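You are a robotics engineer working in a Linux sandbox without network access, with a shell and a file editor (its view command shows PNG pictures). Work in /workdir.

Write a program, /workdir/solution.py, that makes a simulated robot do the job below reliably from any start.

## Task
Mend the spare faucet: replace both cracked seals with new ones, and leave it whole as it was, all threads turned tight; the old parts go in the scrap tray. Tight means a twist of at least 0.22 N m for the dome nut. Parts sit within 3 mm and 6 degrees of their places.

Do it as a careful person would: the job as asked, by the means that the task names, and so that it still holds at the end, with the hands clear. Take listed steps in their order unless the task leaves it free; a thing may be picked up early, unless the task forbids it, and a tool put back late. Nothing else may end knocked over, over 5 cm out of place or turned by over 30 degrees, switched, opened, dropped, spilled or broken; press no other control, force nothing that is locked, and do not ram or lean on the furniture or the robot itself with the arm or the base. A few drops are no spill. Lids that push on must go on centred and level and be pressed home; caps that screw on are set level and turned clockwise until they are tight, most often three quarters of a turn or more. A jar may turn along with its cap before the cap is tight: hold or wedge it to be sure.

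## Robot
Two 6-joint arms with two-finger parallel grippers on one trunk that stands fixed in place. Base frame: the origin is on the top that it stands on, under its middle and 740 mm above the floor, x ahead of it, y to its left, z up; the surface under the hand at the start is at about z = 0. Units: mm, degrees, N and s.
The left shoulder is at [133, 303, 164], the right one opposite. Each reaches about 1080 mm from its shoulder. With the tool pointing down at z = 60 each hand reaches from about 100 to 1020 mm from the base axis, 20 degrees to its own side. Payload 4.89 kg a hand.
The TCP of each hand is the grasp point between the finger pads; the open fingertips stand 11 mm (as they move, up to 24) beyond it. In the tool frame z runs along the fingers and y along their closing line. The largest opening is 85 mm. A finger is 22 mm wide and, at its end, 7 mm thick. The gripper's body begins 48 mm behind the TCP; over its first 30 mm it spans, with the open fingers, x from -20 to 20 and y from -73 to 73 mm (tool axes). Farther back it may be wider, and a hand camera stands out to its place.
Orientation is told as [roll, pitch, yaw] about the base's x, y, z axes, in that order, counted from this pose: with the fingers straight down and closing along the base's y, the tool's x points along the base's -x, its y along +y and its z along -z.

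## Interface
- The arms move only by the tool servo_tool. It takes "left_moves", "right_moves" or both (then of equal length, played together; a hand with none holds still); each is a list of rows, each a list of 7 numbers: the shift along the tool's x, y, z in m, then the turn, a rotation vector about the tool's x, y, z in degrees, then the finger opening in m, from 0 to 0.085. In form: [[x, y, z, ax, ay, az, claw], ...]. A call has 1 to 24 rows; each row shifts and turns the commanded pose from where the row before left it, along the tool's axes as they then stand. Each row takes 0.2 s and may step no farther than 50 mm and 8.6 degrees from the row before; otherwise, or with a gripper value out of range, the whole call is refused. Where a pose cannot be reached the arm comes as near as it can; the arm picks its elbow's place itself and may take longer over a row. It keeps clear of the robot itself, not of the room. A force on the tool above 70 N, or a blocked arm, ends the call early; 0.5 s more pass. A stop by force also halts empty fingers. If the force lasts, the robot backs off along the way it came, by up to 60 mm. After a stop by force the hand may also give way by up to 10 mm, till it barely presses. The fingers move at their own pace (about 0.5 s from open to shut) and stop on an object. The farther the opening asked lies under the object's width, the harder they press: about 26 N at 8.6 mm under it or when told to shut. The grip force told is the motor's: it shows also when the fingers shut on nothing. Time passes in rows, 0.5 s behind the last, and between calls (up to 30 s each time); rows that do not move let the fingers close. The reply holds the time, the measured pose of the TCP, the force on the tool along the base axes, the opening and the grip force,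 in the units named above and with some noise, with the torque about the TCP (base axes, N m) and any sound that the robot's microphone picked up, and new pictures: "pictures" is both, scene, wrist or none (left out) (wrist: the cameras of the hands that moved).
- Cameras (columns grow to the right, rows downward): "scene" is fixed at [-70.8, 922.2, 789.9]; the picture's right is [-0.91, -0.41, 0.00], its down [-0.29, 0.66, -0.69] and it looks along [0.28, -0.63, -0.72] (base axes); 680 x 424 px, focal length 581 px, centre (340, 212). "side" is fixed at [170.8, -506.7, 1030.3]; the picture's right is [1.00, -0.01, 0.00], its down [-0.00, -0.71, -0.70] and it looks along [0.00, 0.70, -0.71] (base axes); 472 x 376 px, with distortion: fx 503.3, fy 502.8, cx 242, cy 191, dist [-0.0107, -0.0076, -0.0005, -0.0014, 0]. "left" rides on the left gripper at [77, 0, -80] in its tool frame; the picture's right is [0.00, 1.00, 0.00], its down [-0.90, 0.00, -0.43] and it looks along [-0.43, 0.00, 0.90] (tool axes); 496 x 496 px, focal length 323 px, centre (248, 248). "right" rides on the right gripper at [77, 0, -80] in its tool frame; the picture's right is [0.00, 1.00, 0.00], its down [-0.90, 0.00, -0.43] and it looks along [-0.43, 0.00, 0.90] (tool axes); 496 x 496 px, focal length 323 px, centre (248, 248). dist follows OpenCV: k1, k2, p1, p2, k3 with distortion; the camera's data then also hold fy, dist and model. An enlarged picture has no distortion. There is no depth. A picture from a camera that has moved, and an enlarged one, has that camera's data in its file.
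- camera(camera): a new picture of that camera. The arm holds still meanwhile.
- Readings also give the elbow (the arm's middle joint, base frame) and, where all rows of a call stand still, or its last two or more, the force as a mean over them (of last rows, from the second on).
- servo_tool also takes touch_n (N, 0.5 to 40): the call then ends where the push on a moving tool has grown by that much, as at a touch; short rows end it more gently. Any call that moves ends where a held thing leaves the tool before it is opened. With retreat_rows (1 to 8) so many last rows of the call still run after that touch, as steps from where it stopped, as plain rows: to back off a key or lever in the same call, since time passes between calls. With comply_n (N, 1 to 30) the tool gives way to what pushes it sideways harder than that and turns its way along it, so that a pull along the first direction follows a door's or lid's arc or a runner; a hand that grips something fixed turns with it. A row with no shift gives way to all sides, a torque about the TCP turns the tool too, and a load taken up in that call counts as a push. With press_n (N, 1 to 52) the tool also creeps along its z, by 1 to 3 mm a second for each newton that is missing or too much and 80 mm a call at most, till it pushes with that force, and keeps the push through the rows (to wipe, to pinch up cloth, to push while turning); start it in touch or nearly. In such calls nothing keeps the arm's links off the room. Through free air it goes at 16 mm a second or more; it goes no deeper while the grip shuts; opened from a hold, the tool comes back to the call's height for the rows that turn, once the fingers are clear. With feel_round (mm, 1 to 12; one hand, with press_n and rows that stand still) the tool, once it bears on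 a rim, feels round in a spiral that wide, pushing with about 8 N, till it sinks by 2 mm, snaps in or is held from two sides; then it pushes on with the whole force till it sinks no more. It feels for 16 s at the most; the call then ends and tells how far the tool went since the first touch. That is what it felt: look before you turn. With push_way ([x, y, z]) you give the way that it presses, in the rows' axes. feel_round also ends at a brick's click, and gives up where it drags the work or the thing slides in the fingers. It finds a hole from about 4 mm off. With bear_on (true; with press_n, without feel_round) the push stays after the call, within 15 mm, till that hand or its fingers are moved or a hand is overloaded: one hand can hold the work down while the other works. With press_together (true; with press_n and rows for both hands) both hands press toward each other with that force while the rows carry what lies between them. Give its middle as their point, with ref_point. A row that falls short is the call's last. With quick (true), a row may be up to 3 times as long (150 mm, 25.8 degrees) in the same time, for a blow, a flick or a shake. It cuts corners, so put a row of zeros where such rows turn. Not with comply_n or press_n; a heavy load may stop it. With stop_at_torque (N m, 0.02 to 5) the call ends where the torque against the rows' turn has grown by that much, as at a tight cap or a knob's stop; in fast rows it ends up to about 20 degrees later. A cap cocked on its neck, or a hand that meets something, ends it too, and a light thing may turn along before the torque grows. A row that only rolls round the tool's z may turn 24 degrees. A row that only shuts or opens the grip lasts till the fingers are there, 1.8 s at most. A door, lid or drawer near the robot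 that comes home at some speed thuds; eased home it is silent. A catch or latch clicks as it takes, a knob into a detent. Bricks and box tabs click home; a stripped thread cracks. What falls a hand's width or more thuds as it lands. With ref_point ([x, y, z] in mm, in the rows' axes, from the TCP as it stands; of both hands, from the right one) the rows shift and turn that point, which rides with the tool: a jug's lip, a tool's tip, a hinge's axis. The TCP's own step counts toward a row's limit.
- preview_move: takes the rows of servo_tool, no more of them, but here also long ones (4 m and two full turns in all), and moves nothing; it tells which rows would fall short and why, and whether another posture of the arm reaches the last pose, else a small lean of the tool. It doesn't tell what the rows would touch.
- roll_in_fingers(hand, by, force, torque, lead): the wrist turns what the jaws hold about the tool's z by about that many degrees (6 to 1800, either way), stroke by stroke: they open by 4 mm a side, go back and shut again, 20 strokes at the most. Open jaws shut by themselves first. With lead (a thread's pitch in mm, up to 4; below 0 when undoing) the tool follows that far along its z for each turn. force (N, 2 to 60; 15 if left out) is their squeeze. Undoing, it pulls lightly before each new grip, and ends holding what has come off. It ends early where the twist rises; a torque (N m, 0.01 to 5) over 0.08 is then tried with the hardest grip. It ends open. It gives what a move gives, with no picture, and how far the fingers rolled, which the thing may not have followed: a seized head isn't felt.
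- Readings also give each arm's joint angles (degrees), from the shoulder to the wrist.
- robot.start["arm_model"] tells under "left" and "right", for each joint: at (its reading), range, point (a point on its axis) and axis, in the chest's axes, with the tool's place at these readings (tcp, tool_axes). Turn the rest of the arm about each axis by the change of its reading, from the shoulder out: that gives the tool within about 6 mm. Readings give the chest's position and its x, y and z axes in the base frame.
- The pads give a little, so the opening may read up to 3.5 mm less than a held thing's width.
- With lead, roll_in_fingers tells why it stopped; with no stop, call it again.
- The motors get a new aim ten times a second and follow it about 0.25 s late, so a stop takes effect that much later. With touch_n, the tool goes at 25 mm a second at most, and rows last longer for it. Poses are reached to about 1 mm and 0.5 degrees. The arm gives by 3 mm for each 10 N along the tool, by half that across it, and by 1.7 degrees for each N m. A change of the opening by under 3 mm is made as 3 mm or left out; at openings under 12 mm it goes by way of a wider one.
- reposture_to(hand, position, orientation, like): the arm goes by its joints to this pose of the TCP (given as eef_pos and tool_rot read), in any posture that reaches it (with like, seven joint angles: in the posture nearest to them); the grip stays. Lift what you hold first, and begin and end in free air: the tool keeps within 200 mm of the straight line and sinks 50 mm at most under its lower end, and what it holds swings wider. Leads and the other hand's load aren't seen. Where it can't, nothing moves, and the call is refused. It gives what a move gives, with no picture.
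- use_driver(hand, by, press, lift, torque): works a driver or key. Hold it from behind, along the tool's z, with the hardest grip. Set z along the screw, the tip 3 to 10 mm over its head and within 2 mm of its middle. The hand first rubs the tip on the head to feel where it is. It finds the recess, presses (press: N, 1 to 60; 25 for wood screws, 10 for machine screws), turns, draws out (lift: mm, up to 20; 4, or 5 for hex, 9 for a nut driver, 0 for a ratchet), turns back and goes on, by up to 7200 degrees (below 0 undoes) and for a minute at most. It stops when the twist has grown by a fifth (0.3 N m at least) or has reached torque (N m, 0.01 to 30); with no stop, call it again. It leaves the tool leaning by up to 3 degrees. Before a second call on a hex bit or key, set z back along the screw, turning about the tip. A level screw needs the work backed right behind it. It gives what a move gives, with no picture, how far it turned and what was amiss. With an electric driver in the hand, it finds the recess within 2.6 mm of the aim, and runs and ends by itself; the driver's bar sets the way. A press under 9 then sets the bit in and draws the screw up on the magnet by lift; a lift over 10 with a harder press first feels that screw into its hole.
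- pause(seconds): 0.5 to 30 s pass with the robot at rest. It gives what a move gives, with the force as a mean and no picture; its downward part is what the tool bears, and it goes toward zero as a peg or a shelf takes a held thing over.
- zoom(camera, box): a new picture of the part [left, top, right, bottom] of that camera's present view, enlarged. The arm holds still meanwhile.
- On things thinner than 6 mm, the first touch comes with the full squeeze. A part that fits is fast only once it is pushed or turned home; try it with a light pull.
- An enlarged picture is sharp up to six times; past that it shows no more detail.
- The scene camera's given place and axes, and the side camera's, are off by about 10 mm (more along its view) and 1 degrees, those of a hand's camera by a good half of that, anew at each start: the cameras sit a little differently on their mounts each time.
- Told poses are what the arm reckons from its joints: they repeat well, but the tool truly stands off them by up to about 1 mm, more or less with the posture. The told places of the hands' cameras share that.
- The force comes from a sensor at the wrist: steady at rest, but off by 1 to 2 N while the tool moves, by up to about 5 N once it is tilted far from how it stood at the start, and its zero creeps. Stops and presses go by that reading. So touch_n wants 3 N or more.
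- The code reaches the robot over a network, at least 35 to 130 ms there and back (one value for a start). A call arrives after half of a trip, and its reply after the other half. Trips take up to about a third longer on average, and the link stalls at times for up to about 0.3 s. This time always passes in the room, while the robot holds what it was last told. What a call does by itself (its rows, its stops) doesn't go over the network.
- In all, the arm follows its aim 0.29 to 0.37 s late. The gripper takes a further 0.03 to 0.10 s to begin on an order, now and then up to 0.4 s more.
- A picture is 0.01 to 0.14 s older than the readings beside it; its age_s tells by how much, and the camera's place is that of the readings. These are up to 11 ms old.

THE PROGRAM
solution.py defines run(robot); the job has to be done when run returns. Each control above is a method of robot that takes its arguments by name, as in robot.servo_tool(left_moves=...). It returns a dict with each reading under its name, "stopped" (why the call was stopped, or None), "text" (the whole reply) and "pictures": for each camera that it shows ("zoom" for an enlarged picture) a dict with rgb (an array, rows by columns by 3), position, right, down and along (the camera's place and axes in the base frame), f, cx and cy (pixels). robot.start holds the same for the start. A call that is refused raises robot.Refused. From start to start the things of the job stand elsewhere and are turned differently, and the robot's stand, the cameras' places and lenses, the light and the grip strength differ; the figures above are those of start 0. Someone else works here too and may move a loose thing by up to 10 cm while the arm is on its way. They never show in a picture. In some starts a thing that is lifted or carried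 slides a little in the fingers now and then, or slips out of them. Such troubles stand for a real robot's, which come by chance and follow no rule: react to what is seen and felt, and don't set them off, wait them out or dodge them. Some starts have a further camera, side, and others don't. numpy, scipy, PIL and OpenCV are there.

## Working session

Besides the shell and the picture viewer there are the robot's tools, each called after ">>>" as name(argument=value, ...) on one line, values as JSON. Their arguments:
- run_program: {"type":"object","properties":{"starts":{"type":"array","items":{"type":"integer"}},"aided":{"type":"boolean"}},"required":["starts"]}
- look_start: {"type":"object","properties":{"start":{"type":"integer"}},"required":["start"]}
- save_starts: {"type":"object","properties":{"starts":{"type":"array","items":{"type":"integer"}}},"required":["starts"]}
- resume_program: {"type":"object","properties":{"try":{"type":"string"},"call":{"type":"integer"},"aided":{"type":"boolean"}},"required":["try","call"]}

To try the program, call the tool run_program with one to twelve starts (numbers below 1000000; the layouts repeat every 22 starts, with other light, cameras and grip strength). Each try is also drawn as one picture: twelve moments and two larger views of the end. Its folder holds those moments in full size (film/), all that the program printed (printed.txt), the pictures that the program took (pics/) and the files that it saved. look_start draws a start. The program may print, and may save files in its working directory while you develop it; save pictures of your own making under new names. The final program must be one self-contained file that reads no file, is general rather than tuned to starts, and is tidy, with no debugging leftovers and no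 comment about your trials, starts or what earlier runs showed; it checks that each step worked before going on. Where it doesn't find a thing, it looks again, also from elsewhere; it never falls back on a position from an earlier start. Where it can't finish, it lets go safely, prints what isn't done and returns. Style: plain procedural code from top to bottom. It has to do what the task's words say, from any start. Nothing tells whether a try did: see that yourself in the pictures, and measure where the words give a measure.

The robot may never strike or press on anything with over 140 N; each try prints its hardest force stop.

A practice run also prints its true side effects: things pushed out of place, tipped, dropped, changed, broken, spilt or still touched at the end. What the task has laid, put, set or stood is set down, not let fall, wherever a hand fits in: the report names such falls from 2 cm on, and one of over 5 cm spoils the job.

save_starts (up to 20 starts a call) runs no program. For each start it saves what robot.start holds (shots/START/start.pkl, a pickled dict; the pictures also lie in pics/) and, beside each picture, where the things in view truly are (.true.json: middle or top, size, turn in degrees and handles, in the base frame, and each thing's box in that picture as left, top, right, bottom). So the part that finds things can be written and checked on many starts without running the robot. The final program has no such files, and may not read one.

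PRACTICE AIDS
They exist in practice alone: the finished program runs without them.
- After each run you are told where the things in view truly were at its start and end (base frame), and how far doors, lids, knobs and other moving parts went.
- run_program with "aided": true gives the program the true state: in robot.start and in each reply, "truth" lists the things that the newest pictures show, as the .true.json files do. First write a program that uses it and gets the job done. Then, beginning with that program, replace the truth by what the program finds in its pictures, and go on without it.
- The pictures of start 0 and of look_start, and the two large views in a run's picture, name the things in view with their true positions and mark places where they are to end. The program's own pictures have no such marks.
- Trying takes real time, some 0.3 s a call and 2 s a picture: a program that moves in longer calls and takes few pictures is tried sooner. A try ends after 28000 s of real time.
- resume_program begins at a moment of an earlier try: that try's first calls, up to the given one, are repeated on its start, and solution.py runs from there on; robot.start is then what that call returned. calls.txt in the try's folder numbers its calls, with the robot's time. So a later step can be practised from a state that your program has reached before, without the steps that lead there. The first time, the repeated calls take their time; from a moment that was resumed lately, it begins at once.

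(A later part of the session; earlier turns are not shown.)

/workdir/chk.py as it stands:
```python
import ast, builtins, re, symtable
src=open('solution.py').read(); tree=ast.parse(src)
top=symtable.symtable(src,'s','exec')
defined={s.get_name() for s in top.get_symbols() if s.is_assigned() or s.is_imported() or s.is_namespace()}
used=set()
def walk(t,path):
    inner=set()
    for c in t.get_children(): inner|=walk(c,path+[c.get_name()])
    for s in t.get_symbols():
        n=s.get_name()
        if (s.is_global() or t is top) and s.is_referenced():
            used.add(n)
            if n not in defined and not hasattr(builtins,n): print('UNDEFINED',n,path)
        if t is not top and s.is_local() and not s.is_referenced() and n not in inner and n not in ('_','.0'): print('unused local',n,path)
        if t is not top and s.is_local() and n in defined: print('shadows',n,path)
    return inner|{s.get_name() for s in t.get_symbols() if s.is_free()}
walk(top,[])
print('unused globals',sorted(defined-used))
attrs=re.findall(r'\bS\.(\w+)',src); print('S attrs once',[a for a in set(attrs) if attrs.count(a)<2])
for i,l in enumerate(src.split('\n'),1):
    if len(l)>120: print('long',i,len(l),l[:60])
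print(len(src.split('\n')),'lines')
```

>>> run_program(starts=[175,180,182,198,199,200,201,202,203,204,205,206], aided=true)

```text
start 175: the program ran to its end; ended at 859 s after 507 calls; force stops 0; side effects: none; picture: runs/089_start175/film.png
truly, at the start (base frame, mm): seal middle [97.0, 91.0, 5.0], turned 124.0 degrees; swivel spout middle [226.0, 455.0, 89.0], turned -114.0 degrees; seal middle [214.0, -73.0, 5.0], turned 0.0 degrees; dome nut middle [255.0, 520.0, 115.0], turned -90.0 degrees; cracked seal middle [255.0, 520.0, 97.0], turned -90.0 degrees; fix scrap top [226.0, 246.0, 4.0], turned -151.0 degrees; leaflet middle [455.0, 307.0, 133.0], turned -93.0 degrees; spares block middle [250.0, 45.0, 10.0], turned -90.0 degrees; scrap tray middle [226.0, 246.0, 11.0], turned -151.0 degrees
truly, at the end (base frame, mm): seal middle [255.0, 520.0, 49.0], turned 119.0 degrees; swivel spout middle [303.0, 466.0, 87.0], turned -49.0 degrees; seal middle [171.0, 449.0, 5.0], turned -74.0 degrees; dome nut middle [418.0, 682.0, 14.0], turned -35.0 degrees; cracked seal middle [247.0, 252.0, 9.0], turned -61.0 degrees; fix scrap top [226.0, 246.0, 4.0], turned -151.0 degrees; scrap tray middle [226.0, 246.0, 11.0], turned -151.0 degrees; leaflet middle [455.0, 307.0, 133.0], turned -93.0 degrees; spares block middle [250.0, 45.0, 10.0], turned -90.0 degrees; seedling pot middle [313.0, -335.0, 24.0], turned -90.0 degrees; seedling pot middle [313.0, -255.0, 24.0], turned -90.0 degrees; pot deck middle [435.0, -325.0, 13.0], turned -90.0 degrees; seedling pot middle [240.0, -375.0, 24.0], turned -90.0 degrees; seedling pot middle [240.0, -295.0, 24.0], turned -90.0 degrees; leaflet middle [629.0, -500.0, 133.0], turned -90.0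 degrees
Trying to scrap the lower cracked seal: the old seal is not in the fingers
Trying to fit the upper new seal: the new seal is not in the fingers
Trying to fit the upper new seal: there is no room for the hand
Trying to fit the upper new seal: there is no room for the hand
Trying to fit the upper new seal: there is no room for the hand
Trying to fit the upper new seal: there is no room for the hand
Trying to fit the upper new seal: there is no room for the hand
Not done: fit the upper new seal; put the dome nut on; tighten the dome nut; check the scrap tray; take the hand away

start 180: the program ran to its end; ended at 892 s after 474 calls; force stops 0; side effects: fix worn0 was dropped, not set down; picture: runs/089_start180/film.png
truly, at the start (base frame, mm): seal middle [106.0, 59.0, 5.0], turned -153.0 degrees; swivel spout middle [226.0, 455.0, 89.0], turned -114.0 degrees; seal middle [147.0, 155.0, 5.0], turned -96.0 degrees; dome nut middle [255.0, 520.0, 115.0], turned -90.0 degrees; cracked seal middle [255.0, 520.0, 97.0], turned -90.0 degrees; fix scrap top [219.0, 295.0, 4.0], turned 76.0 degrees; leaflet middle [463.0, 326.0, 133.0], turned -72.0 degrees; spares block middle [250.0, 45.0, 10.0], turned -90.0 degrees; vent cap middle [315.0, -175.0, 8.0], turned -90.0 degrees; scrap tray middle [219.0, 295.0, 11.0], turned 76.0 degrees
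truly, at the end (base frame, mm): seal middle [106.0, 59.0, 5.0], turned -153.0 degrees; swivel spout middle [370.0, 733.0, 28.0], turned -60.0 degrees; seal middle [147.0, 155.0, 5.0], turned -96.0 degrees; dome nut middle [481.0, 746.0, 14.0], turned -36.0 degrees; cracked seal middle [312.0, 430.0, 17.0], turned 69.0 degrees; cracked seal middle [219.0, 272.0, 9.0], turned -42.0 degrees; fix scrap top [219.0, 295.0, 4.0], turned 76.0 degrees; leaflet middle [463.0, 326.0, 133.0], turned -72.0 degrees; scrap tray middle [219.0, 295.0, 11.0], turned 76.0 degrees; seedling pot middle [313.0, -335.0, 24.0], turned -90.0 degrees; seedling pot middle [313.0, -255.0, 24.0], turned -90.0 degrees; pot deck middle [435.0, -325.0, 13.0], turned -90.0 degrees; seedling pot middle [240.0, -375.0, 24.0], turned -90.0 degrees; seedling pot middle [240.0, -295.0, 24.0], turned -90.0 degrees; leaflet middle [629.0, -500.0, 133.0], turned -90.0 degrees
Trying to scrap the lower cracked seal: the old seal is not in the fingers
Trying to scrap the lower cracked seal: the old seal is nowhere to be seen
Trying to scrap the lower cracked seal: the old seal is nowhere to be seen
Trying to scrap the lower cracked seal: the old seal is nowhere to be seen
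TOO LONG

start 182: the program ran to its end; ended at 807 s after 419 calls; force stops 0; side effects: none; picture: runs/089_start182/film.png
truly, at the start (base frame, mm): seal middle [333.0, 39.0, 5.0], turned 118.0 degrees; swivel spout middle [226.0, 555.0, 89.0], turned -114.0 degrees; seal middle [347.0, 164.0, 5.0], turned -50.0 degrees; dome nut middle [255.0, 620.0, 115.0], turned -90.0 degrees; cracked seal middle [255.0, 620.0, 97.0], turned -90.0 degrees; fix scrap top [315.0, 302.0, 4.0], turned 167.0 degrees; vent cap middle [315.0, -75.0, 8.0], turned -90.0 degrees; spares block middle [250.0, 145.0, 10.0], turned -90.0 degrees; seedling pot middle [240.0, -115.0, 24.0], turned -90.0 degrees; seedling pot middle [313.0, -155.0, 24.0], turned -90.0 degrees
truly, at the end (base frame, mm): seal middle [333.0, 39.0, 5.0], turned 118.0 degrees; swivel spout middle [324.0, 870.0, 28.0], turned 179.0 degrees; seal middle [713.0, 557.0, 5.0], turned -137.0 degrees; dome nut middle [481.0, 749.0, 14.0], turned 29.0 degrees; cracked seal middle [289.0, 302.0, 9.0], turned -76.0 degrees; cracked seal middle [337.0, 295.0, 9.0], turned 40.0 degrees; fix scrap top [315.0, 302.0, 4.0], turned 167.0 degrees; leaflet middle [517.0, 400.0, 133.0], turned -91.0 degrees; leaflet middle [630.0, -400.0, 133.0], turned -90.0 degrees; seedling pot middle [313.0, -235.0, 24.0], turned -90.0 degrees; propagator trough middle [270.0, -440.0, 30.0], turned -90.0 degrees; seedling pot middle [240.0, -275.0, 24.0], turned -90.0 degrees; pot deck middle [435.0, -225.0, 13.0], turned -90.0 degrees
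Trying to scrap the upper cracked seal: the old seal is not in the fingers
Trying to fit the lower new seal: the new seal is not in the fingers
Trying to fit the lower new seal: there is no room for the hand
Trying to fit the lower new seal: there is no room for the hand
Trying to fit the lower new seal: there is no room for the hand
Trying to fit the lower new seal: there is no room for the hand
Trying to fit the lower new seal: there is no room for the hand
Not done: fit the lower new seal; put the spout on; fit the upper new seal; put the dome nut on; tighten the dome nut; check the scrap tray; take the hand away

start 198: the program ran to its end; ended at 1134 s after 626 calls; force stops 1, the hardest at 70 N; side effects: none; picture: runs/089_start198/film.png
truly, at the start (base frame, mm): seal middle [78.0, 102.0, 5.0], turned 112.0 degrees; swivel spout middle [226.0, 455.0, 89.0], turned -114.0 degrees; seal middle [356.0, 307.0, 5.0], turned 36.0 degrees; dome nut middle [255.0, 520.0, 115.0], turned -90.0 degrees; cracked seal middle [255.0, 520.0, 97.0], turned -90.0 degrees; fix scrap top [138.0, 256.0, 4.0], turned -43.0 degrees; spares block middle [250.0, 45.0, 10.0], turned -90.0 degrees; leaflet middle [577.0, 265.0, 133.0], turned -99.0 degrees; vent cap middle [315.0, -175.0, 8.0], turned -90.0 degrees; seedling pot middle [240.0, -215.0, 24.0], turned -90.0 degrees; seedling pot middle [313.0, -255.0, 24.0], turned -90.0 degrees
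truly, at the end (base frame, mm): seal middle [255.0, 520.0, 49.0], turned 161.0 degrees; swivel spout middle [306.0, 470.0, 87.0], turned -44.0 degrees; seal middle [204.0, 466.0, 18.0], turned -75.0 degrees; dome nut middle [420.0, 563.0, 14.0], turned -4.0 degrees; cracked seal middle [116.0, 269.0, 9.0], turned 16.0 degrees; cracked seal middle [150.0, 236.0, 9.0], turned 45.0 degrees; fix scrap top [137.0, 255.0, 4.0], turned -43.0 degrees; seedling pot middle [313.0, -335.0, 24.0], turned -90.0 degrees; seedling pot middle [313.0, -255.0, 24.0], turned -90.0 degrees; pot deck middle [435.0, -325.0, 13.0], turned -90.0 degrees; seedling pot middle [240.0, -375.0, 24.0], turned -90.0 degrees; seedling pot middle [240.0, -295.0, 24.0], turned -90.0 degrees; leaflet middle [629.0, -500.0, 133.0], turned -90.0 degrees
Trying to scrap the upper cracked seal: the old seal is not in the fingers
Trying to scrap the upper cracked seal: there is no room for the hand
Trying to scrap the upper cracked seal: the old seal is not in the fingers
Trying to fit the lower new seal: the new seal is not in the fingers
Trying to fit the upper new seal: the new seal is nowhere to be seen
Trying to fit the upper new seal: there is no clear way for the arm
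Trying to fit the upper new seal: there is no clear way for the arm
Trying to fit the upper new seal: there is no clear way for the arm
Trying to fit the upper new seal: there is no clear way for the arm
Trying to fit the upper new seal: there is no clear way for the arm
Not done: fit the upper new seal; put the dome nut on; tighten the dome nut; check the scrap tray; take the hand away

start 199: the program ran to its end; ended at 1297 s after 637 calls; force stops 0; side effects: none; picture: runs/089_start199/film.png
truly, at the start (base frame, mm): seal middle [445.0, 573.0, 5.0], turned -29.0 degrees; swivel spout middle [226.0, 555.0, 89.0], turned -114.0 degrees; seal middle [226.0, 7.0, 5.0], turned 22.0 degrees; dome nut middle [255.0, 620.0, 115.0], turned -90.0 degrees; cracked seal middle [255.0, 620.0, 97.0], turned -90.0 degrees; fix scrap top [205.0, 379.0, 4.0], turned 96.0 degrees; vent cap middle [315.0, -75.0, 8.0], turned -90.0 degrees; spares block middle [250.0, 145.0, 10.0], turned -90.0 degrees; seedling pot middle [313.0, -155.0, 24.0], turned -90.0 degrees; seedling pot middle [240.0, -115.0, 24.0], turned -90.0 degrees; leaflet middle [503.0, 315.0, 133.0], turned -89.0 degrees; seedling pot middle [240.0, -195.0, 24.0], turned -90.0 degrees; seedling pot middle [313.0, -235.0, 24.0], turned -90.0 degrees; pot deck middle [435.0, -225.0, 13.0], turned -90.0 degrees
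truly, at the end (base frame, mm): seal middle [256.0, 620.0, 49.0], turned 60.0 degrees; swivel spout middle [258.0, 548.0, 87.0], turned -88.0 degrees; seal middle [255.0, 620.0, 98.0], turned -135.0 degrees; dome nut middle [248.0, 674.0, 54.0], turned 103.0 degrees; cracked seal middle [211.0, 351.0, 9.0], turned -142.0 degrees; fix scrap top [206.0, 375.0, 4.0], turned 95.0 degrees; scrap tray middle [206.0, 375.0, 11.0], turned 95.0 degrees; leaflet middle [630.0, -400.0, 133.0], turned -90.0 degrees; seedling pot middle [313.0, -235.0, 24.0], turned -90.0 degrees; propagator trough middle [270.0, -440.0, 30.0], turned -90.0 degrees; seedling pot middle [240.0, -275.0, 24.0], turned -90.0 degrees; pot deck middle [435.0, -225.0, 13.0], turned -90.0 degrees
Trying to scrap the lower cracked seal: the old seal is not in the fingers
Trying to fit the lower new seal: the new seal is not in the fingers
Trying to fit the lower new seal: the fingers did not pass the seal
Trying to put the dome nut on: the nut is not in the fingers
TOO LONG

start 200: the program ran to its end; ended at 698 s after 387 calls; force stops 0; side effects: none; picture: runs/089_start200/film.png
truly, at the start (base frame, mm): seal middle [391.0, 203.0, 5.0], turned -143.0 degrees; swivel spout middle [226.0, 455.0, 89.0], turned -114.0 degrees; seal middle [360.0, 386.0, 5.0], turned -31.0 degrees; dome nut middle [255.0, 520.0, 115.0], turned -90.0 degrees; cracked seal middle [255.0, 520.0, 97.0], turned -90.0 degrees; fix scrap top [147.0, 213.0, 4.0], turned -99.0 degrees; spares block middle [250.0, 45.0, 10.0], turned -90.0 degrees; leaflet middle [571.0, 267.0, 133.0], turned -83.0 degrees; vent cap middle [315.0, -175.0, 8.0], turned -90.0 degrees
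truly, at the end (base frame, mm): seal middle [391.0, 203.0, 5.0], turned -143.0 degrees; swivel spout middle [485.0, 643.0, 28.0], turned -30.0 degrees; seal middle [169.0, 466.0, 17.0], turned 42.0 degrees; dome nut middle [322.0, 596.0, 14.0], turned 153.0 degrees; cracked seal middle [148.0, 190.0, 9.0], turned -28.0 degrees; fix scrap top [147.0, 213.0, 4.0], turned -99.0 degrees; scrap tray middle [147.0, 213.0, 11.0], turned -99.0 degrees; leaflet middle [571.0, 267.0, 133.0], turned -83.0 degrees; spares block middle [250.0, 45.0, 10.0], turned -90.0 degrees; seedling pot middle [313.0, -335.0, 24.0], turned -90.0 degrees; seedling pot middle [313.0, -255.0, 24.0], turned -90.0 degrees; pot deck middle [435.0, -325.0, 13.0], turned -90.0 degrees; seedling pot middle [240.0, -375.0, 24.0], turned -90.0 degrees; seedling pot middle [240.0, -295.0, 24.0], turned -90.0 degrees; leaflet middle [629.0, -500.0, 133.0], turned -90.0 degrees
Trying to take the dome nut off: the nut is not in the fingers
Trying to fit the lower new seal: the new seal is not in the fingers
Trying to fit the lower new seal: there is no room for the hand
Trying to fit the lower new seal: there is no room for the hand
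Trying to fit the lower new seal: the new seal missed the post
Trying to fit the lower new seal: there is no room for the hand
Trying to fit the lower new seal: there is no room for the hand
Not done: fit the lower new seal; put the spout on; fit the upper new seal; put the dome nut on; tighten the dome nut; check the scrap tray; take the hand away

start 201: the program ran to its end; ended at 1094 s after 608 calls; force stops 0; side effects: none; picture: runs/089_start201/film.png
truly, at the start (base frame, mm): seal middle [342.0, 36.0, 5.0], turned -170.0 degrees; swivel spout middle [226.0, 455.0, 89.0], turned -114.0 degrees; seal middle [146.0, 144.0, 5.0], turned -133.0 degrees; dome nut middle [255.0, 520.0, 115.0], turned -90.0 degrees; cracked seal middle [255.0, 520.0, 97.0], turned -90.0 degrees; fix scrap top [162.0, 296.0, 4.0], turned -8.0 degrees; spares block middle [250.0, 45.0, 10.0], turned -90.0 degrees; leaflet middle [423.0, 327.0, 133.0], turned -94.0 degrees; vent cap middle [315.0, -175.0, 8.0], turned -90.0 degrees; seedling pot middle [240.0, -215.0, 24.0], turned -90.0 degrees; seedling pot middle [313.0, -255.0, 24.0], turned -90.0 degrees
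truly, at the end (base frame, mm): seal middle [255.0, 520.0, 49.0], turned -16.0 degrees; swivel spout middle [288.0, 456.0, 88.0], turned -63.0 degrees; seal middle [314.0, 443.0, 16.0], turned -118.0 degrees; dome nut middle [321.0, 609.0, 14.0], turned -29.0 degrees; cracked seal middle [136.0, 296.0, 9.0], turned -75.0 degrees; cracked seal middle [184.0, 289.0, 9.0], turned -44.0 degrees; fix scrap top [162.0, 296.0, 4.0], turned -8.0 degrees; leaflet middle [423.0, 327.0, 133.0], turned -94.0 degrees; scrap tray middle [162.0, 296.0, 11.0], turned -8.0 degrees; seedling pot middle [313.0, -335.0, 24.0], turned -90.0 degrees; seedling pot middle [313.0, -255.0, 24.0], turned -90.0 degrees; pot deck middle [435.0, -325.0, 13.0], turned -90.0 degrees; seedling pot middle [240.0, -375.0, 24.0], turned -90.0 degrees; seedling pot middle [240.0, -295.0, 24.0], turned -90.0 degrees; leaflet middle [629.0, -500.0, 133.0], turned -90.0 degrees
Trying to take the dome nut off: the nut is not in the fingers
Trying to fit the lower new seal: the new seal is not in the fingers
Trying to fit the lower new seal: there is no room for the hand
Trying to fit the lower new seal: there is no room for the hand
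Trying to fit the upper new seal: the new seal is nowhere to be seen
Trying to fit the upper new seal: there is no room for the hand
Trying to fit the upper new seal: there is no room for the hand
Trying to fit the upper new seal: there is no room for the hand
Trying to fit the upper new seal: there is no room for the hand
TOO LONG

start 202: the program ran to its end; ended at 1203 s after 734 calls; force stops 0; side effects: fix worn0 was dropped, not set down; picture: runs/089_start202/film.png
truly, at the start (base frame, mm): seal middle [106.0, 59.0, 5.0], turned -153.0 degrees; swivel spout middle [226.0, 455.0, 89.0], turned -114.0 degrees; seal middle [147.0, 155.0, 5.0], turned -96.0 degrees; dome nut middle [255.0, 520.0, 115.0], turned -90.0 degrees; cracked seal middle [255.0, 520.0, 97.0], turned -90.0 degrees; fix scrap top [219.0, 295.0, 4.0], turned 76.0 degrees; leaflet middle [463.0, 326.0, 133.0], turned -72.0 degrees; spares block middle [250.0, 45.0, 10.0], turned -90.0 degrees
truly, at the end (base frame, mm): seal middle [255.0, 519.0, 49.0], turned 158.0 degrees; swivel spout middle [224.0, 456.0, 89.0], turned -116.0 degrees; seal middle [256.0, 520.0, 97.0], turned -169.0 degrees; dome nut middle [255.0, 520.0, 115.0], turned 118.0 degrees; cracked seal middle [231.0, 319.0, 9.0], turned -10.0 degrees; cracked seal middle [220.0, 273.0, 9.0], turned -39.0 degrees; fix scrap top [219.0, 294.0, 4.0], turned 76.0 degrees; scrap tray middle [219.0, 294.0, 11.0], turned 76.0 degrees; leaflet middle [463.0, 326.0, 133.0], turned -72.0 degrees; spares block middle [250.0, 45.0, 10.0], turned -90.0 degrees; seedling pot middle [313.0, -335.0, 24.0], turned -90.0 degrees; seedling pot middle [313.0, -255.0, 24.0], turned -90.0 degrees; pot deck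 middle [435.0, -325.0, 13.0], turned -90.0 degrees; seedling pot middle [240.0, -375.0, 24.0], turned -90.0 degrees; seedling pot middle [240.0, -295.0, 24.0], turned -90.0 degrees; leaflet middle [629.0, -500.0, 133.0], turned -90.0 degrees
Trying to take the dome nut off: the nut is not in the fingers
Trying to take the dome nut off: there is no room for the hand
Trying to scrap the lower cracked seal: the old seal is not in the fingers
Trying to put the dome nut on: the nut is not in the fingers
The faucet is mended.

start 203: the program ran to its end; ended at 1246 s after 719 calls; force stops 0; side effects: none; picture: runs/089_start203/film.png
truly, at the start (base frame, mm): seal middle [99.0, 157.0, 5.0], turned -112.0 degrees; swivel spout middle [226.0, 455.0, 89.0], turned -114.0 degrees; seal middle [58.0, 274.0, 5.0], turned -44.0 degrees; dome nut middle [255.0, 520.0, 115.0], turned -90.0 degrees; cracked seal middle [255.0, 520.0, 97.0], turned -90.0 degrees; fix scrap top [301.0, 252.0, 4.0], turned -132.0 degrees; leaflet middle [504.0, 267.0, 133.0], turned -93.0 degrees; spares block middle [250.0, 45.0, 10.0], turned -90.0 degrees; vent cap middle [315.0, -175.0, 8.0], turned -90.0 degrees; scrap tray middle [301.0, 252.0, 11.0], turned -132.0 degrees
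truly, at the end (base frame, mm): seal middle [255.0, 519.0, 49.0], turned -113.0 degrees; swivel spout middle [225.0, 455.0, 89.0], turned -115.0 degrees; seal middle [256.0, 520.0, 97.0], turned 124.0 degrees; dome nut middle [255.0, 520.0, 115.0], turned 57.0 degrees; cracked seal middle [289.0, 231.0, 9.0], turned -60.0 degrees; cracked seal middle [320.0, 265.0, 9.0], turned -24.0 degrees; fix scrap top [301.0, 252.0, 4.0], turned -132.0 degrees; scrap tray middle [301.0, 252.0, 11.0], turned -132.0 degrees; leaflet middle [504.0, 267.0, 133.0], turned -93.0 degrees; spares block middle [250.0, 45.0, 10.0], turned -90.0 degrees; seedling pot middle [313.0, -335.0, 24.0], turned -90.0 degrees; seedling pot middle [313.0, -255.0, 24.0], turned -90.0 degrees; pot deck middle [435.0, -325.0, 13.0], turned -90.0 degrees; seedling pot middle [240.0, -375.0, 24.0], turned -90.0 degrees; seedling pot middle [240.0, -295.0, 24.0], turned -90.0 degrees; leaflet middle [629.0, -500.0, 133.0], turned -90.0 degrees
Trying to scrap the lower cracked seal: the old seal is not in the fingers
Trying to fit the lower new seal: the new seal is not in the fingers
Trying to put the dome nut on: the nut is not in the fingers
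The faucet is mended.

start 204: the program ran to its end; ended at 955 s after 535 calls; force stops 0; side effects: fix seal1 on the floor; picture: runs/089_start204/film.png
truly, at the start (base frame, mm): seal middle [333.0, 39.0, 5.0], turned 118.0 degrees; swivel spout middle [226.0, 555.0, 89.0], turned -114.0 degrees; seal middle [347.0, 164.0, 5.0], turned -50.0 degrees; dome nut middle [255.0, 620.0, 115.0], turned -90.0 degrees; cracked seal middle [255.0, 620.0, 97.0], turned -90.0 degrees; fix scrap top [315.0, 302.0, 4.0], turned 167.0 degrees; vent cap middle [315.0, -75.0, 8.0], turned -90.0 degrees; seedling pot middle [313.0, -155.0, 24.0], turned -90.0 degrees; seedling pot middle [240.0, -115.0, 24.0], turned -90.0 degrees; spares block middle [250.0, 145.0, 10.0], turned -90.0 degrees; seedling pot middle [240.0, -195.0, 24.0], turned -90.0 degrees; seedling pot middle [313.0, -235.0, 24.0], turned -90.0 degrees
truly, at the end (base frame, mm): seal middle [255.0, 621.0, 49.0], turned 159.0 degrees; swivel spout middle [258.0, 548.0, 87.0], turned -87.0 degrees; seal middle [697.0, 1135.0, -735.0], turned 135.0 degrees; dome nut middle [724.0, 549.0, 20.0], turned -71.0 degrees; cracked seal middle [290.0, 302.0, 9.0], turned -75.0 degrees; cracked seal middle [336.0, 289.0, 9.0], turned -45.0 degrees; fix scrap top [315.0, 302.0, 4.0], turned 167.0 degrees; scrap tray middle [315.0, 302.0, 11.0], turned 167.0 degrees; spares block middle [250.0, 145.0, 10.0], turned -90.0 degrees; leaflet middle [517.0, 400.0, 133.0], turned -91.0 degrees; leaflet middle [630.0, -400.0, 133.0], turned -90.0 degrees; seedling pot middle [313.0, -235.0, 24.0], turned -90.0 degrees; propagator trough middle [270.0, -440.0, 30.0], turned -90.0 degrees; seedling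 pot middle [240.0, -275.0, 24.0], turned -90.0 degrees; pot deck middle [435.0, -225.0, 13.0], turned -90.0 degrees
Trying to take the dome nut off: the nut is not in the fingers
Trying to scrap the upper cracked seal: the old seal is not in the fingers
Trying to fit the lower new seal: the new seal is not in the fingers
TOO LONG

start 205: the program ran to its end; ended at 1186 s after 691 calls; force stops 0; side effects: none; picture: runs/089_start205/film.png
truly, at the start (base frame, mm): seal middle [336.0, 232.0, 5.0], turned -139.0 degrees; swivel spout middle [226.0, 555.0, 89.0], turned -114.0 degrees; seal middle [325.0, 151.0, 5.0], turned 162.0 degrees; dome nut middle [255.0, 620.0, 115.0], turned -90.0 degrees; cracked seal middle [255.0, 620.0, 97.0], turned -90.0 degrees; fix scrap top [255.0, 396.0, 4.0], turned 82.0 degrees; vent cap middle [315.0, -75.0, 8.0], turned -90.0 degrees; spares block middle [250.0, 145.0, 10.0], turned -90.0 degrees; leaflet middle [524.0, 312.0, 133.0], turned -103.0 degrees; seedling pot middle [313.0, -155.0, 24.0], turned -90.0 degrees; seedling pot middle [240.0, -115.0, 24.0], turned -90.0 degrees
truly, at the end (base frame, mm): seal middle [256.0, 620.0, 97.0], turned 170.0 degrees; swivel spout middle [227.0, 555.0, 89.0], turned -114.0 degrees; seal middle [255.0, 619.0, 49.0], turned 142.0 degrees; dome nut middle [255.0, 620.0, 115.0], turned 158.0 degrees; cracked seal middle [247.0, 375.0, 9.0], turned -66.0 degrees; cracked seal middle [264.0, 421.0, 9.0], turned 150.0 degrees; fix scrap top [256.0, 395.0, 4.0], turned 82.0 degrees; scrap tray middle [256.0, 395.0, 11.0], turned 82.0 degrees; spares block middle [250.0, 145.0, 10.0], turned -90.0 degrees; leaflet middle [524.0, 312.0, 133.0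], turned -103.0 degrees; leaflet middle [630.0, -400.0, 133.0], turned -90.0 degrees; seedling pot middle [313.0, -235.0, 24.0], turned -90.0 degrees; propagator trough middle [270.0, -440.0, 30.0], turned -90.0 degrees; seedling pot middle [240.0, -275.0, 24.0], turned -90.0 degrees; pot deck middle [435.0, -225.0, 13.0], turned -90.0 degrees
Trying to scrap the upper cracked seal: the old seal is not in the fingers
Trying to scrap the lower cracked seal: the old seal is not in the fingers
Trying to put the dome nut on: the nut is not in the fingers
The faucet is mended.

start 206: the program ran to its end; ended at 1196 s after 670 calls; force stops 0; side effects: none; picture: runs/089_start206/film.png
truly, at the start (base frame, mm): seal middle [247.0, 336.0, 5.0], turned 76.0 degrees; swivel spout middle [226.0, 455.0, 89.0], turned -114.0 degrees; seal middle [334.0, 74.0, 5.0], turned -114.0 degrees; dome nut middle [255.0, 520.0, 115.0], turned -90.0 degrees; cracked seal middle [255.0, 520.0, 97.0], turned -90.0 degrees; fix scrap top [153.0, 208.0, 4.0], turned 72.0 degrees; leaflet middle [514.0, 345.0, 133.0], turned -111.0 degrees; spares block middle [250.0, 45.0, 10.0], turned -90.0 degrees; vent cap middle [315.0, -175.0, 8.0], turned -90.0 degrees; seedling pot middle [240.0, -215.0, 24.0], turned -90.0 degrees; seedling pot middle [313.0, -255.0, 24.0], turned -90.0 degrees; scrap tray middle [153.0, 208.0, 11.0], turned 72.0 degrees
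truly, at the end (base frame, mm): seal middle [255.0, 520.0, 97.0], turned 180.0 degrees; swivel spout middle [305.0, 469.0, 88.0], turned -46.0 degrees; seal middle [255.0, 520.0, 49.0], turned -119.0 degrees; dome nut middle [-5.0, 755.0, 20.0], turned 87.0 degrees; cracked seal middle [149.0, 184.0, 9.0], turned -26.0 degrees; fix scrap top [153.0, 207.0, 4.0], turned 72.0 degrees; leaflet middle [514.0, 345.0, 133.0], turned -111.0 degrees; seedling pot middle [313.0, -335.0, 24.0], turned -90.0 degrees; seedling pot middle [313.0, -255.0, 24.0], turned -90.0 degrees; pot deck middle [435.0, -325.0, 13.0], turned -90.0 degrees; seedling pot middle [240.0, -375.0, 24.0], turned -90.0 degrees; seedling pot middle [240.0, -295.0, 24.0], turned -90.0 degrees; leaflet middle [629.0, -500.0, 133.0], turned -90.0 degrees
Trying to scrap the lower cracked seal: the old seal is not in the fingers
Trying to scrap the lower cracked seal: there is no room for the hand
Trying to scrap the lower cracked seal: there is no room for the hand
Trying to scrap the lower cracked seal: there is no room for the hand
Trying to fit the upper new seal: the new seal is not in the fingers
Trying to put the dome nut on: the nut is not in the fingers
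Trying to put the dome nut on: the nut is not in the fingers
TOO LONG
```

```bash
cd /workdir && for d in runs/089_*; do echo "== ${d##*_}"; grep -E "^# (GREMLIN|TROUBLE|located (old|new|nut)|deck trouble|  deck|roll over|park)" $d/trace.txt | sed 's/\.00\b//g; s/\.0\b//g; s/there is no room for the hand/NOROOM/; s/ is not in the fingers/ LOST/' | awk '/GREMLIN/{n=0} {n++; if(n<=9) print}' | cut -c3-135 | grep -v "^  deck" | grep -A7 GREMLIN | grep -v "^--" | grep -v "LOST" | head -24; done 2>&1 | head -230
```

```text
== start175
GREMLIN old seal [33.1, -75.4, 147.6]
located old seal [338.6, 442.8, 0] 0 0 0.62 [TRUE, [338, 443, 5], -34, 0]
located new seal [96.7, 89.9, 0] 0 0 0.61 [TRUE, [97, 91, 5], 124, 0]
located new seal [212.8, -73.8, 0] 0 0 0.75 [TRUE, [214, -73, 5], 0, 0]
GREMLIN new seal [-3.3, 23.8, 180.4]
located new seal [171.4, 448.2, 0] 0 0 0.55 [TRUE, [171, 449, 5], -74, 0]
TROUBLE NOROOM [225.5, 395.3, 133]
located new seal [171.5, 448.5, 0] 0 0 0.54 [TRUE, [171, 449, 5], -74, 0]
TROUBLE NOROOM [225.6, 393.7, 132.7]
== start180
GREMLIN old seal [-6.7, -29.2, 168.8]
TROUBLE the old seal is nowhere to be seen [99.6, 27.5, 264.1]
TROUBLE the old seal is nowhere to be seen [99.5, 27, 264]
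TROUBLE the old seal is nowhere to be seen [57.6, 246.7, 323.2]
== start182
GREMLIN old seal [47.6, -46.2, 152.9]
located old seal [361.4, 485.6, 0] 0 0 0.73 [TRUE, [362, 485, 5], -8, 0]
park spout [399.7, 871.3, 0] -180
located new seal [346.4, 165.1, 0] 0 0 0.83 [TRUE, [347, 164, 5], -50, 0]
GREMLIN new seal [15, -8.4, 174.6]
located new seal [711.5, 560.6, 0] 0 0 0.72 [TRUE, [713, 557, 5], -137, 180]
TROUBLE NOROOM [646.9, 670, 83]
located new seal [711.4, 559.5, 0] 0 0 0.72 [TRUE, [713, 557, 5], -137, 180]
TROUBLE NOROOM [673.8, 491.8, 132.4]
== start198
GREMLIN old seal [19.2, -52.3, 154.6]
located old seal [331.4, 466.1, 0] 0 0 0.52 [TRUE, [332, 465, 5], 177, 180]
TROUBLE NOROOM [291.4, 400, 131.6]
located old seal [331.2, 465.6, 0] 0 0 0.61 [TRUE, [332, 465, 5], 177, 180]
park old seal [460.4, 725, 0] 120
GREMLIN new seal [-0.5, -9.8, 178.2]
located new seal [77.6, 103.2, 0] 0 0 0.78 [TRUE, [78, 102, 5], 112, 0]
TROUBLE the new seal is nowhere to be seen [-154.1, 111, 324.2]
TROUBLE there is no clear way for the arm [-154.1, 111, 324.2]
TROUBLE there is no clear way for the arm [-154.1, 111, 324.2]
TROUBLE there is no clear way for the arm [-154.1, 111, 324.2]
TROUBLE there is no clear way for the arm [-154.1, 111, 324.2]
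== start199
GREMLIN old seal [8.4, -28.7, 158.7]
located old seal [362.8, 582.6, 0] 0 0 0.71 [TRUE, [363, 583, 5], -40, 0]
located new seal [226, 7.7, 0] 0 0 0.82 [TRUE, [226, 7, 5], 22, 0]
GREMLIN new seal [19.7, -9.3, 174.7]
located new seal [445.2, 574.4, 0] 0 0 0.76 [TRUE, [445, 573, 5], -29, 0]
TROUBLE the fingers did not pass the seal [447.4, 578.2, 45.6]
located new seal [445, 574.4, 0] 0 0 0.77 [TRUE, [445, 573, 5], -29, 0]
park new seal [187.8, 871.1, 0] -120
GREMLIN nut [-1.9, 20.4, 164.4]
deck trouble
== start200
GREMLIN nut [86.2, 71.5, 151]
located nut [322.6, 598, 0] 0 0 0.59 [TRUE, [322, 596, 14], 153, 0]
park spout [417.9, 682.7, 0] -30
located new seal [360.1, 386.7, 0] 0 0 0.63 [TRUE, [360, 386, 5], -31, 0]
GREMLIN new seal [-6.9, 7.4, 178.5]
located new seal [166, 470.5, 0] 42.87 90 0.53 [TRUE, [169, 466, 17], 42, 90]
TROUBLE NOROOM [220.1, 416.4, 155.6]
located new seal [165.7, 470.6, 0] 42.38 90 0.68 [TRUE, [169, 466, 17], 42, 90]
TROUBLE NOROOM [224.8, 412.5, 153]
TROUBLE the new seal missed the post [254.4, 519.6, 170.1]
== start201
GREMLIN nut [66.1, 82.4, 166.2]
located nut [321.5, 609.8, 0] 0 0 0.62 [TRUE, [321, 609, 14], -29, 0]
park spout [480.4, 650.1, 0] 90
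located new seal [146.1, 144.1, 0] 0 0 0.80 [TRUE, [146, 144, 5], -133, 0]
GREMLIN new seal [13.8, -18.9, 172.3]
located new seal [315.4, 445.9, 0] 0 0 0.41 [TRUE, [314, 443, 16], -118, 135]
TROUBLE NOROOM [306.5, 405.5, 148.2]
located new seal [312.5, 444.8, 0] 0 0 0.43 [TRUE, [314, 443, 16], -118, 135]
TROUBLE NOROOM [323.7, 402.1, 148.9]
== start202
GREMLIN nut [30.5, 44.8, 194.6]
located nut [320.4, 563.2, 0] 0 180 0.53 [TRUE, [321, 564, 14], -146, 180]
roll over [0, 30, 45, 90]
TROUBLE NOROOM [340.4, 583.4, 82.6]
deck trouble
GREMLIN old seal [10.3, -145, 135.3]
located new seal [105, 58.7, 0] 0 0 0.70 [TRUE, [106, 59, 5], -153, 0]
located new seal [146.2, 155.2, 0] 0 0 0.76 [TRUE, [147, 155, 5], -96, 0]
located nut [481.9, 750.4, 0] 0 0 0.38 [TRUE, [481, 747, 14], 14, 0]
GREMLIN nut [153.4, 177.4, 145.2]
located nut [414.9, 708, 0] 0 0 0.41 [TRUE, [413, 704, 14], -34, 0]
== start203
GREMLIN old seal [49, -62.8, 147.8]
located old seal [333.2, 479.2, 0] 0 0 0.69 [TRUE, [334, 480, 5], -105, 0]
located new seal [98.1, 158.4, 0] 0 0 0.74 [TRUE, [99, 157, 5], -112, 0]
park new seal [156.6, 152.3, 0] -120
GREMLIN new seal [-100.5, -371, 75]
located new seal [155.4, 152.2, 0] 0 0 0.82 [TRUE, [157, 151, 5], -133, 0]
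located new seal [56.9, 275.1, 0] 0 0 0.70 [TRUE, [58, 274, 5], -44, 0]
park new seal [532.1, 679.4, 0] -30
located new seal [532.2, 680.2, 0] 0 0 0.81 [TRUE, [532, 680, 5], -165, 0]
located nut [431.9, 624.4, 0] 0 0 0.49 [TRUE, [430, 621, 14], -42, 0]
GREMLIN nut [42.2, 40.6, 161.8]
deck trouble
located nut [647.9, 494.5, 0] 0 0 0.83 [TRUE, [649, 494, 14], 90, 0]
park nut [428.2, 619.4, 0] -180
== start204
GREMLIN nut [15.4, 23.9, 181.7]
located nut [115.8, 363.3, 0] 0 0 0.29 [TRUE, [724, 549, 20], -71, 87]
GREMLIN old seal [48.7, -49, 152.7]
located old seal [320.5, 572.4, 0] 0 0 0.71 [TRUE, [320, 573, 5], -91, 0]
park spout [417.8, 782.5, 0] -30
located new seal [347.3, 164, 0] 0 0 0.81 [TRUE, [347, 164, 5], -50, 0]
GREMLIN new seal [-6.5, 11.1, 178.2]
located new seal [333.8, 38.7, 0] 0 0 0.81 [TRUE, [333, 39, 5], 118, 0]
== start205
GREMLIN old seal [5.5, 18.1, 169.9]
located old seal [552.8, 791.5, 0] 203.58 90 0.68 [TRUE, [551, 796, 17], 24, 90]
roll over [30, 0, 203.58, 90]
park old seal [417.8, 782.4, 0] -30
located old seal [419.7, 784.8, 0] 0 0 0.71 [TRUE, [420, 785, 5], 135, 180]
park spout [385.2, 844.9, 0] 0
GREMLIN old seal [22.6, -226.6, 94.4]
located new seal [324.3, 151, 0] 0 0 0.82 [TRUE, [325, 151, 5], 162, 0]
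located new seal [336, 232.4, 0] 0 0 0.78 [TRUE, [336, 232, 5], -139, 0]
located nut [419.9, 663.2, 0] 0 0 0.53 [TRUE, [420, 664, 14], 27, 0]
GREMLIN nut [1.8, 11.2, 162.3]
park nut [402.4, 704.7, 0] 30
located nut [403.7, 704.9, 0] 19.29 90 0.54 [TRUE, [409, 692, 20], -160, 88]
roll over [33, 0, 19.29, 90]
park nut [417.8, 782.4, 0] -150
located nut [417.1, 784.5, 0] 0 0 0.58 [TRUE, [417, 785, 14], 74, 0]
== start206
GREMLIN old seal [27.3, -82.2, 147.9]
located old seal [419.5, 430.3, 0] 0 0 0.65 [TRUE, [420, 431, 5], -38, 0]
TROUBLE NOROOM [419.1, 388.3, 148.7]
located old seal [419.5, 430.2, 0] 0 0 0.63 [TRUE, [420, 431, 5], -38, 0]
TROUBLE NOROOM [420.3, 388.4, 148.4]
GREMLIN new seal [267.5, 23.4, 217.9]
located new seal [515.6, 606.1, 0] 0 0 0.61 [TRUE, [516, 606, 5], 46, 0]
park new seal [390.2, 556, 0] -60
located new seal [390.1, 555.6, 0] 0 0 0.63 [TRUE, [390, 556, 5], 92, 0]
located nut [421, 683.6, 0] 0 0 0.46 [TRUE, [418, 683, 14], -49, 0]
GREMLIN nut [-9.8, 24.1, 165.1]
deck trouble
located nut [-21.9, 905, 0] 0 0 0.29 [TRUE, [-5, 755, 20], 87, 107]
```

```bash
cd /workdir && ls && wc -l src/*.py final_a.py && cat final.sh
```

```text
bexp.sh
build.sh
chk.py
e1.py
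ed.py
exp.py
final.sh
final_a.py
lab.py
last.sh
lg.sh
lg2.sh
lib0.py
map.py
mont.py
o.png
off.py
old
old2
old3
old4
pics
runs
shots
side_data.pkl
side_rows.pkl
solution.py
src
start0
t1.py
t10.py
t11.py
t12.py
t13.py
t14.py
t15.py
t16.py
t17.py
t18.py
t19.py
t2.py
t20.py
t21.py
t22.py
t23.py
t24.py
t25.py
t26.py
t27.py
t28.py
t29.py
t3.py
t30.py
t31.py
t32.py
t33.py
t34.py
t35.py
t36.py
t37.py
t4.py
t5.py
t6.py
t7.py
t8.py
t9.py
t_kin.py
t_or.py
tl.sh
tr.py
trace.txt
vis.py
   229 src/core.py
    33 src/dev.py
    22 src/exp0.py
    18 src/exp1.py
    38 src/exp2.py
    74 src/exp3.py
   203 src/motion.py
   439 src/sight.py
   899 src/task.py
   127 src/things.py
  1795 final_a.py
  3877 total
cat src/core.py src/things.py src/motion.py src/sight.py src/task.py | grep -v '# DEV$' > solution.py
python chk.py
```

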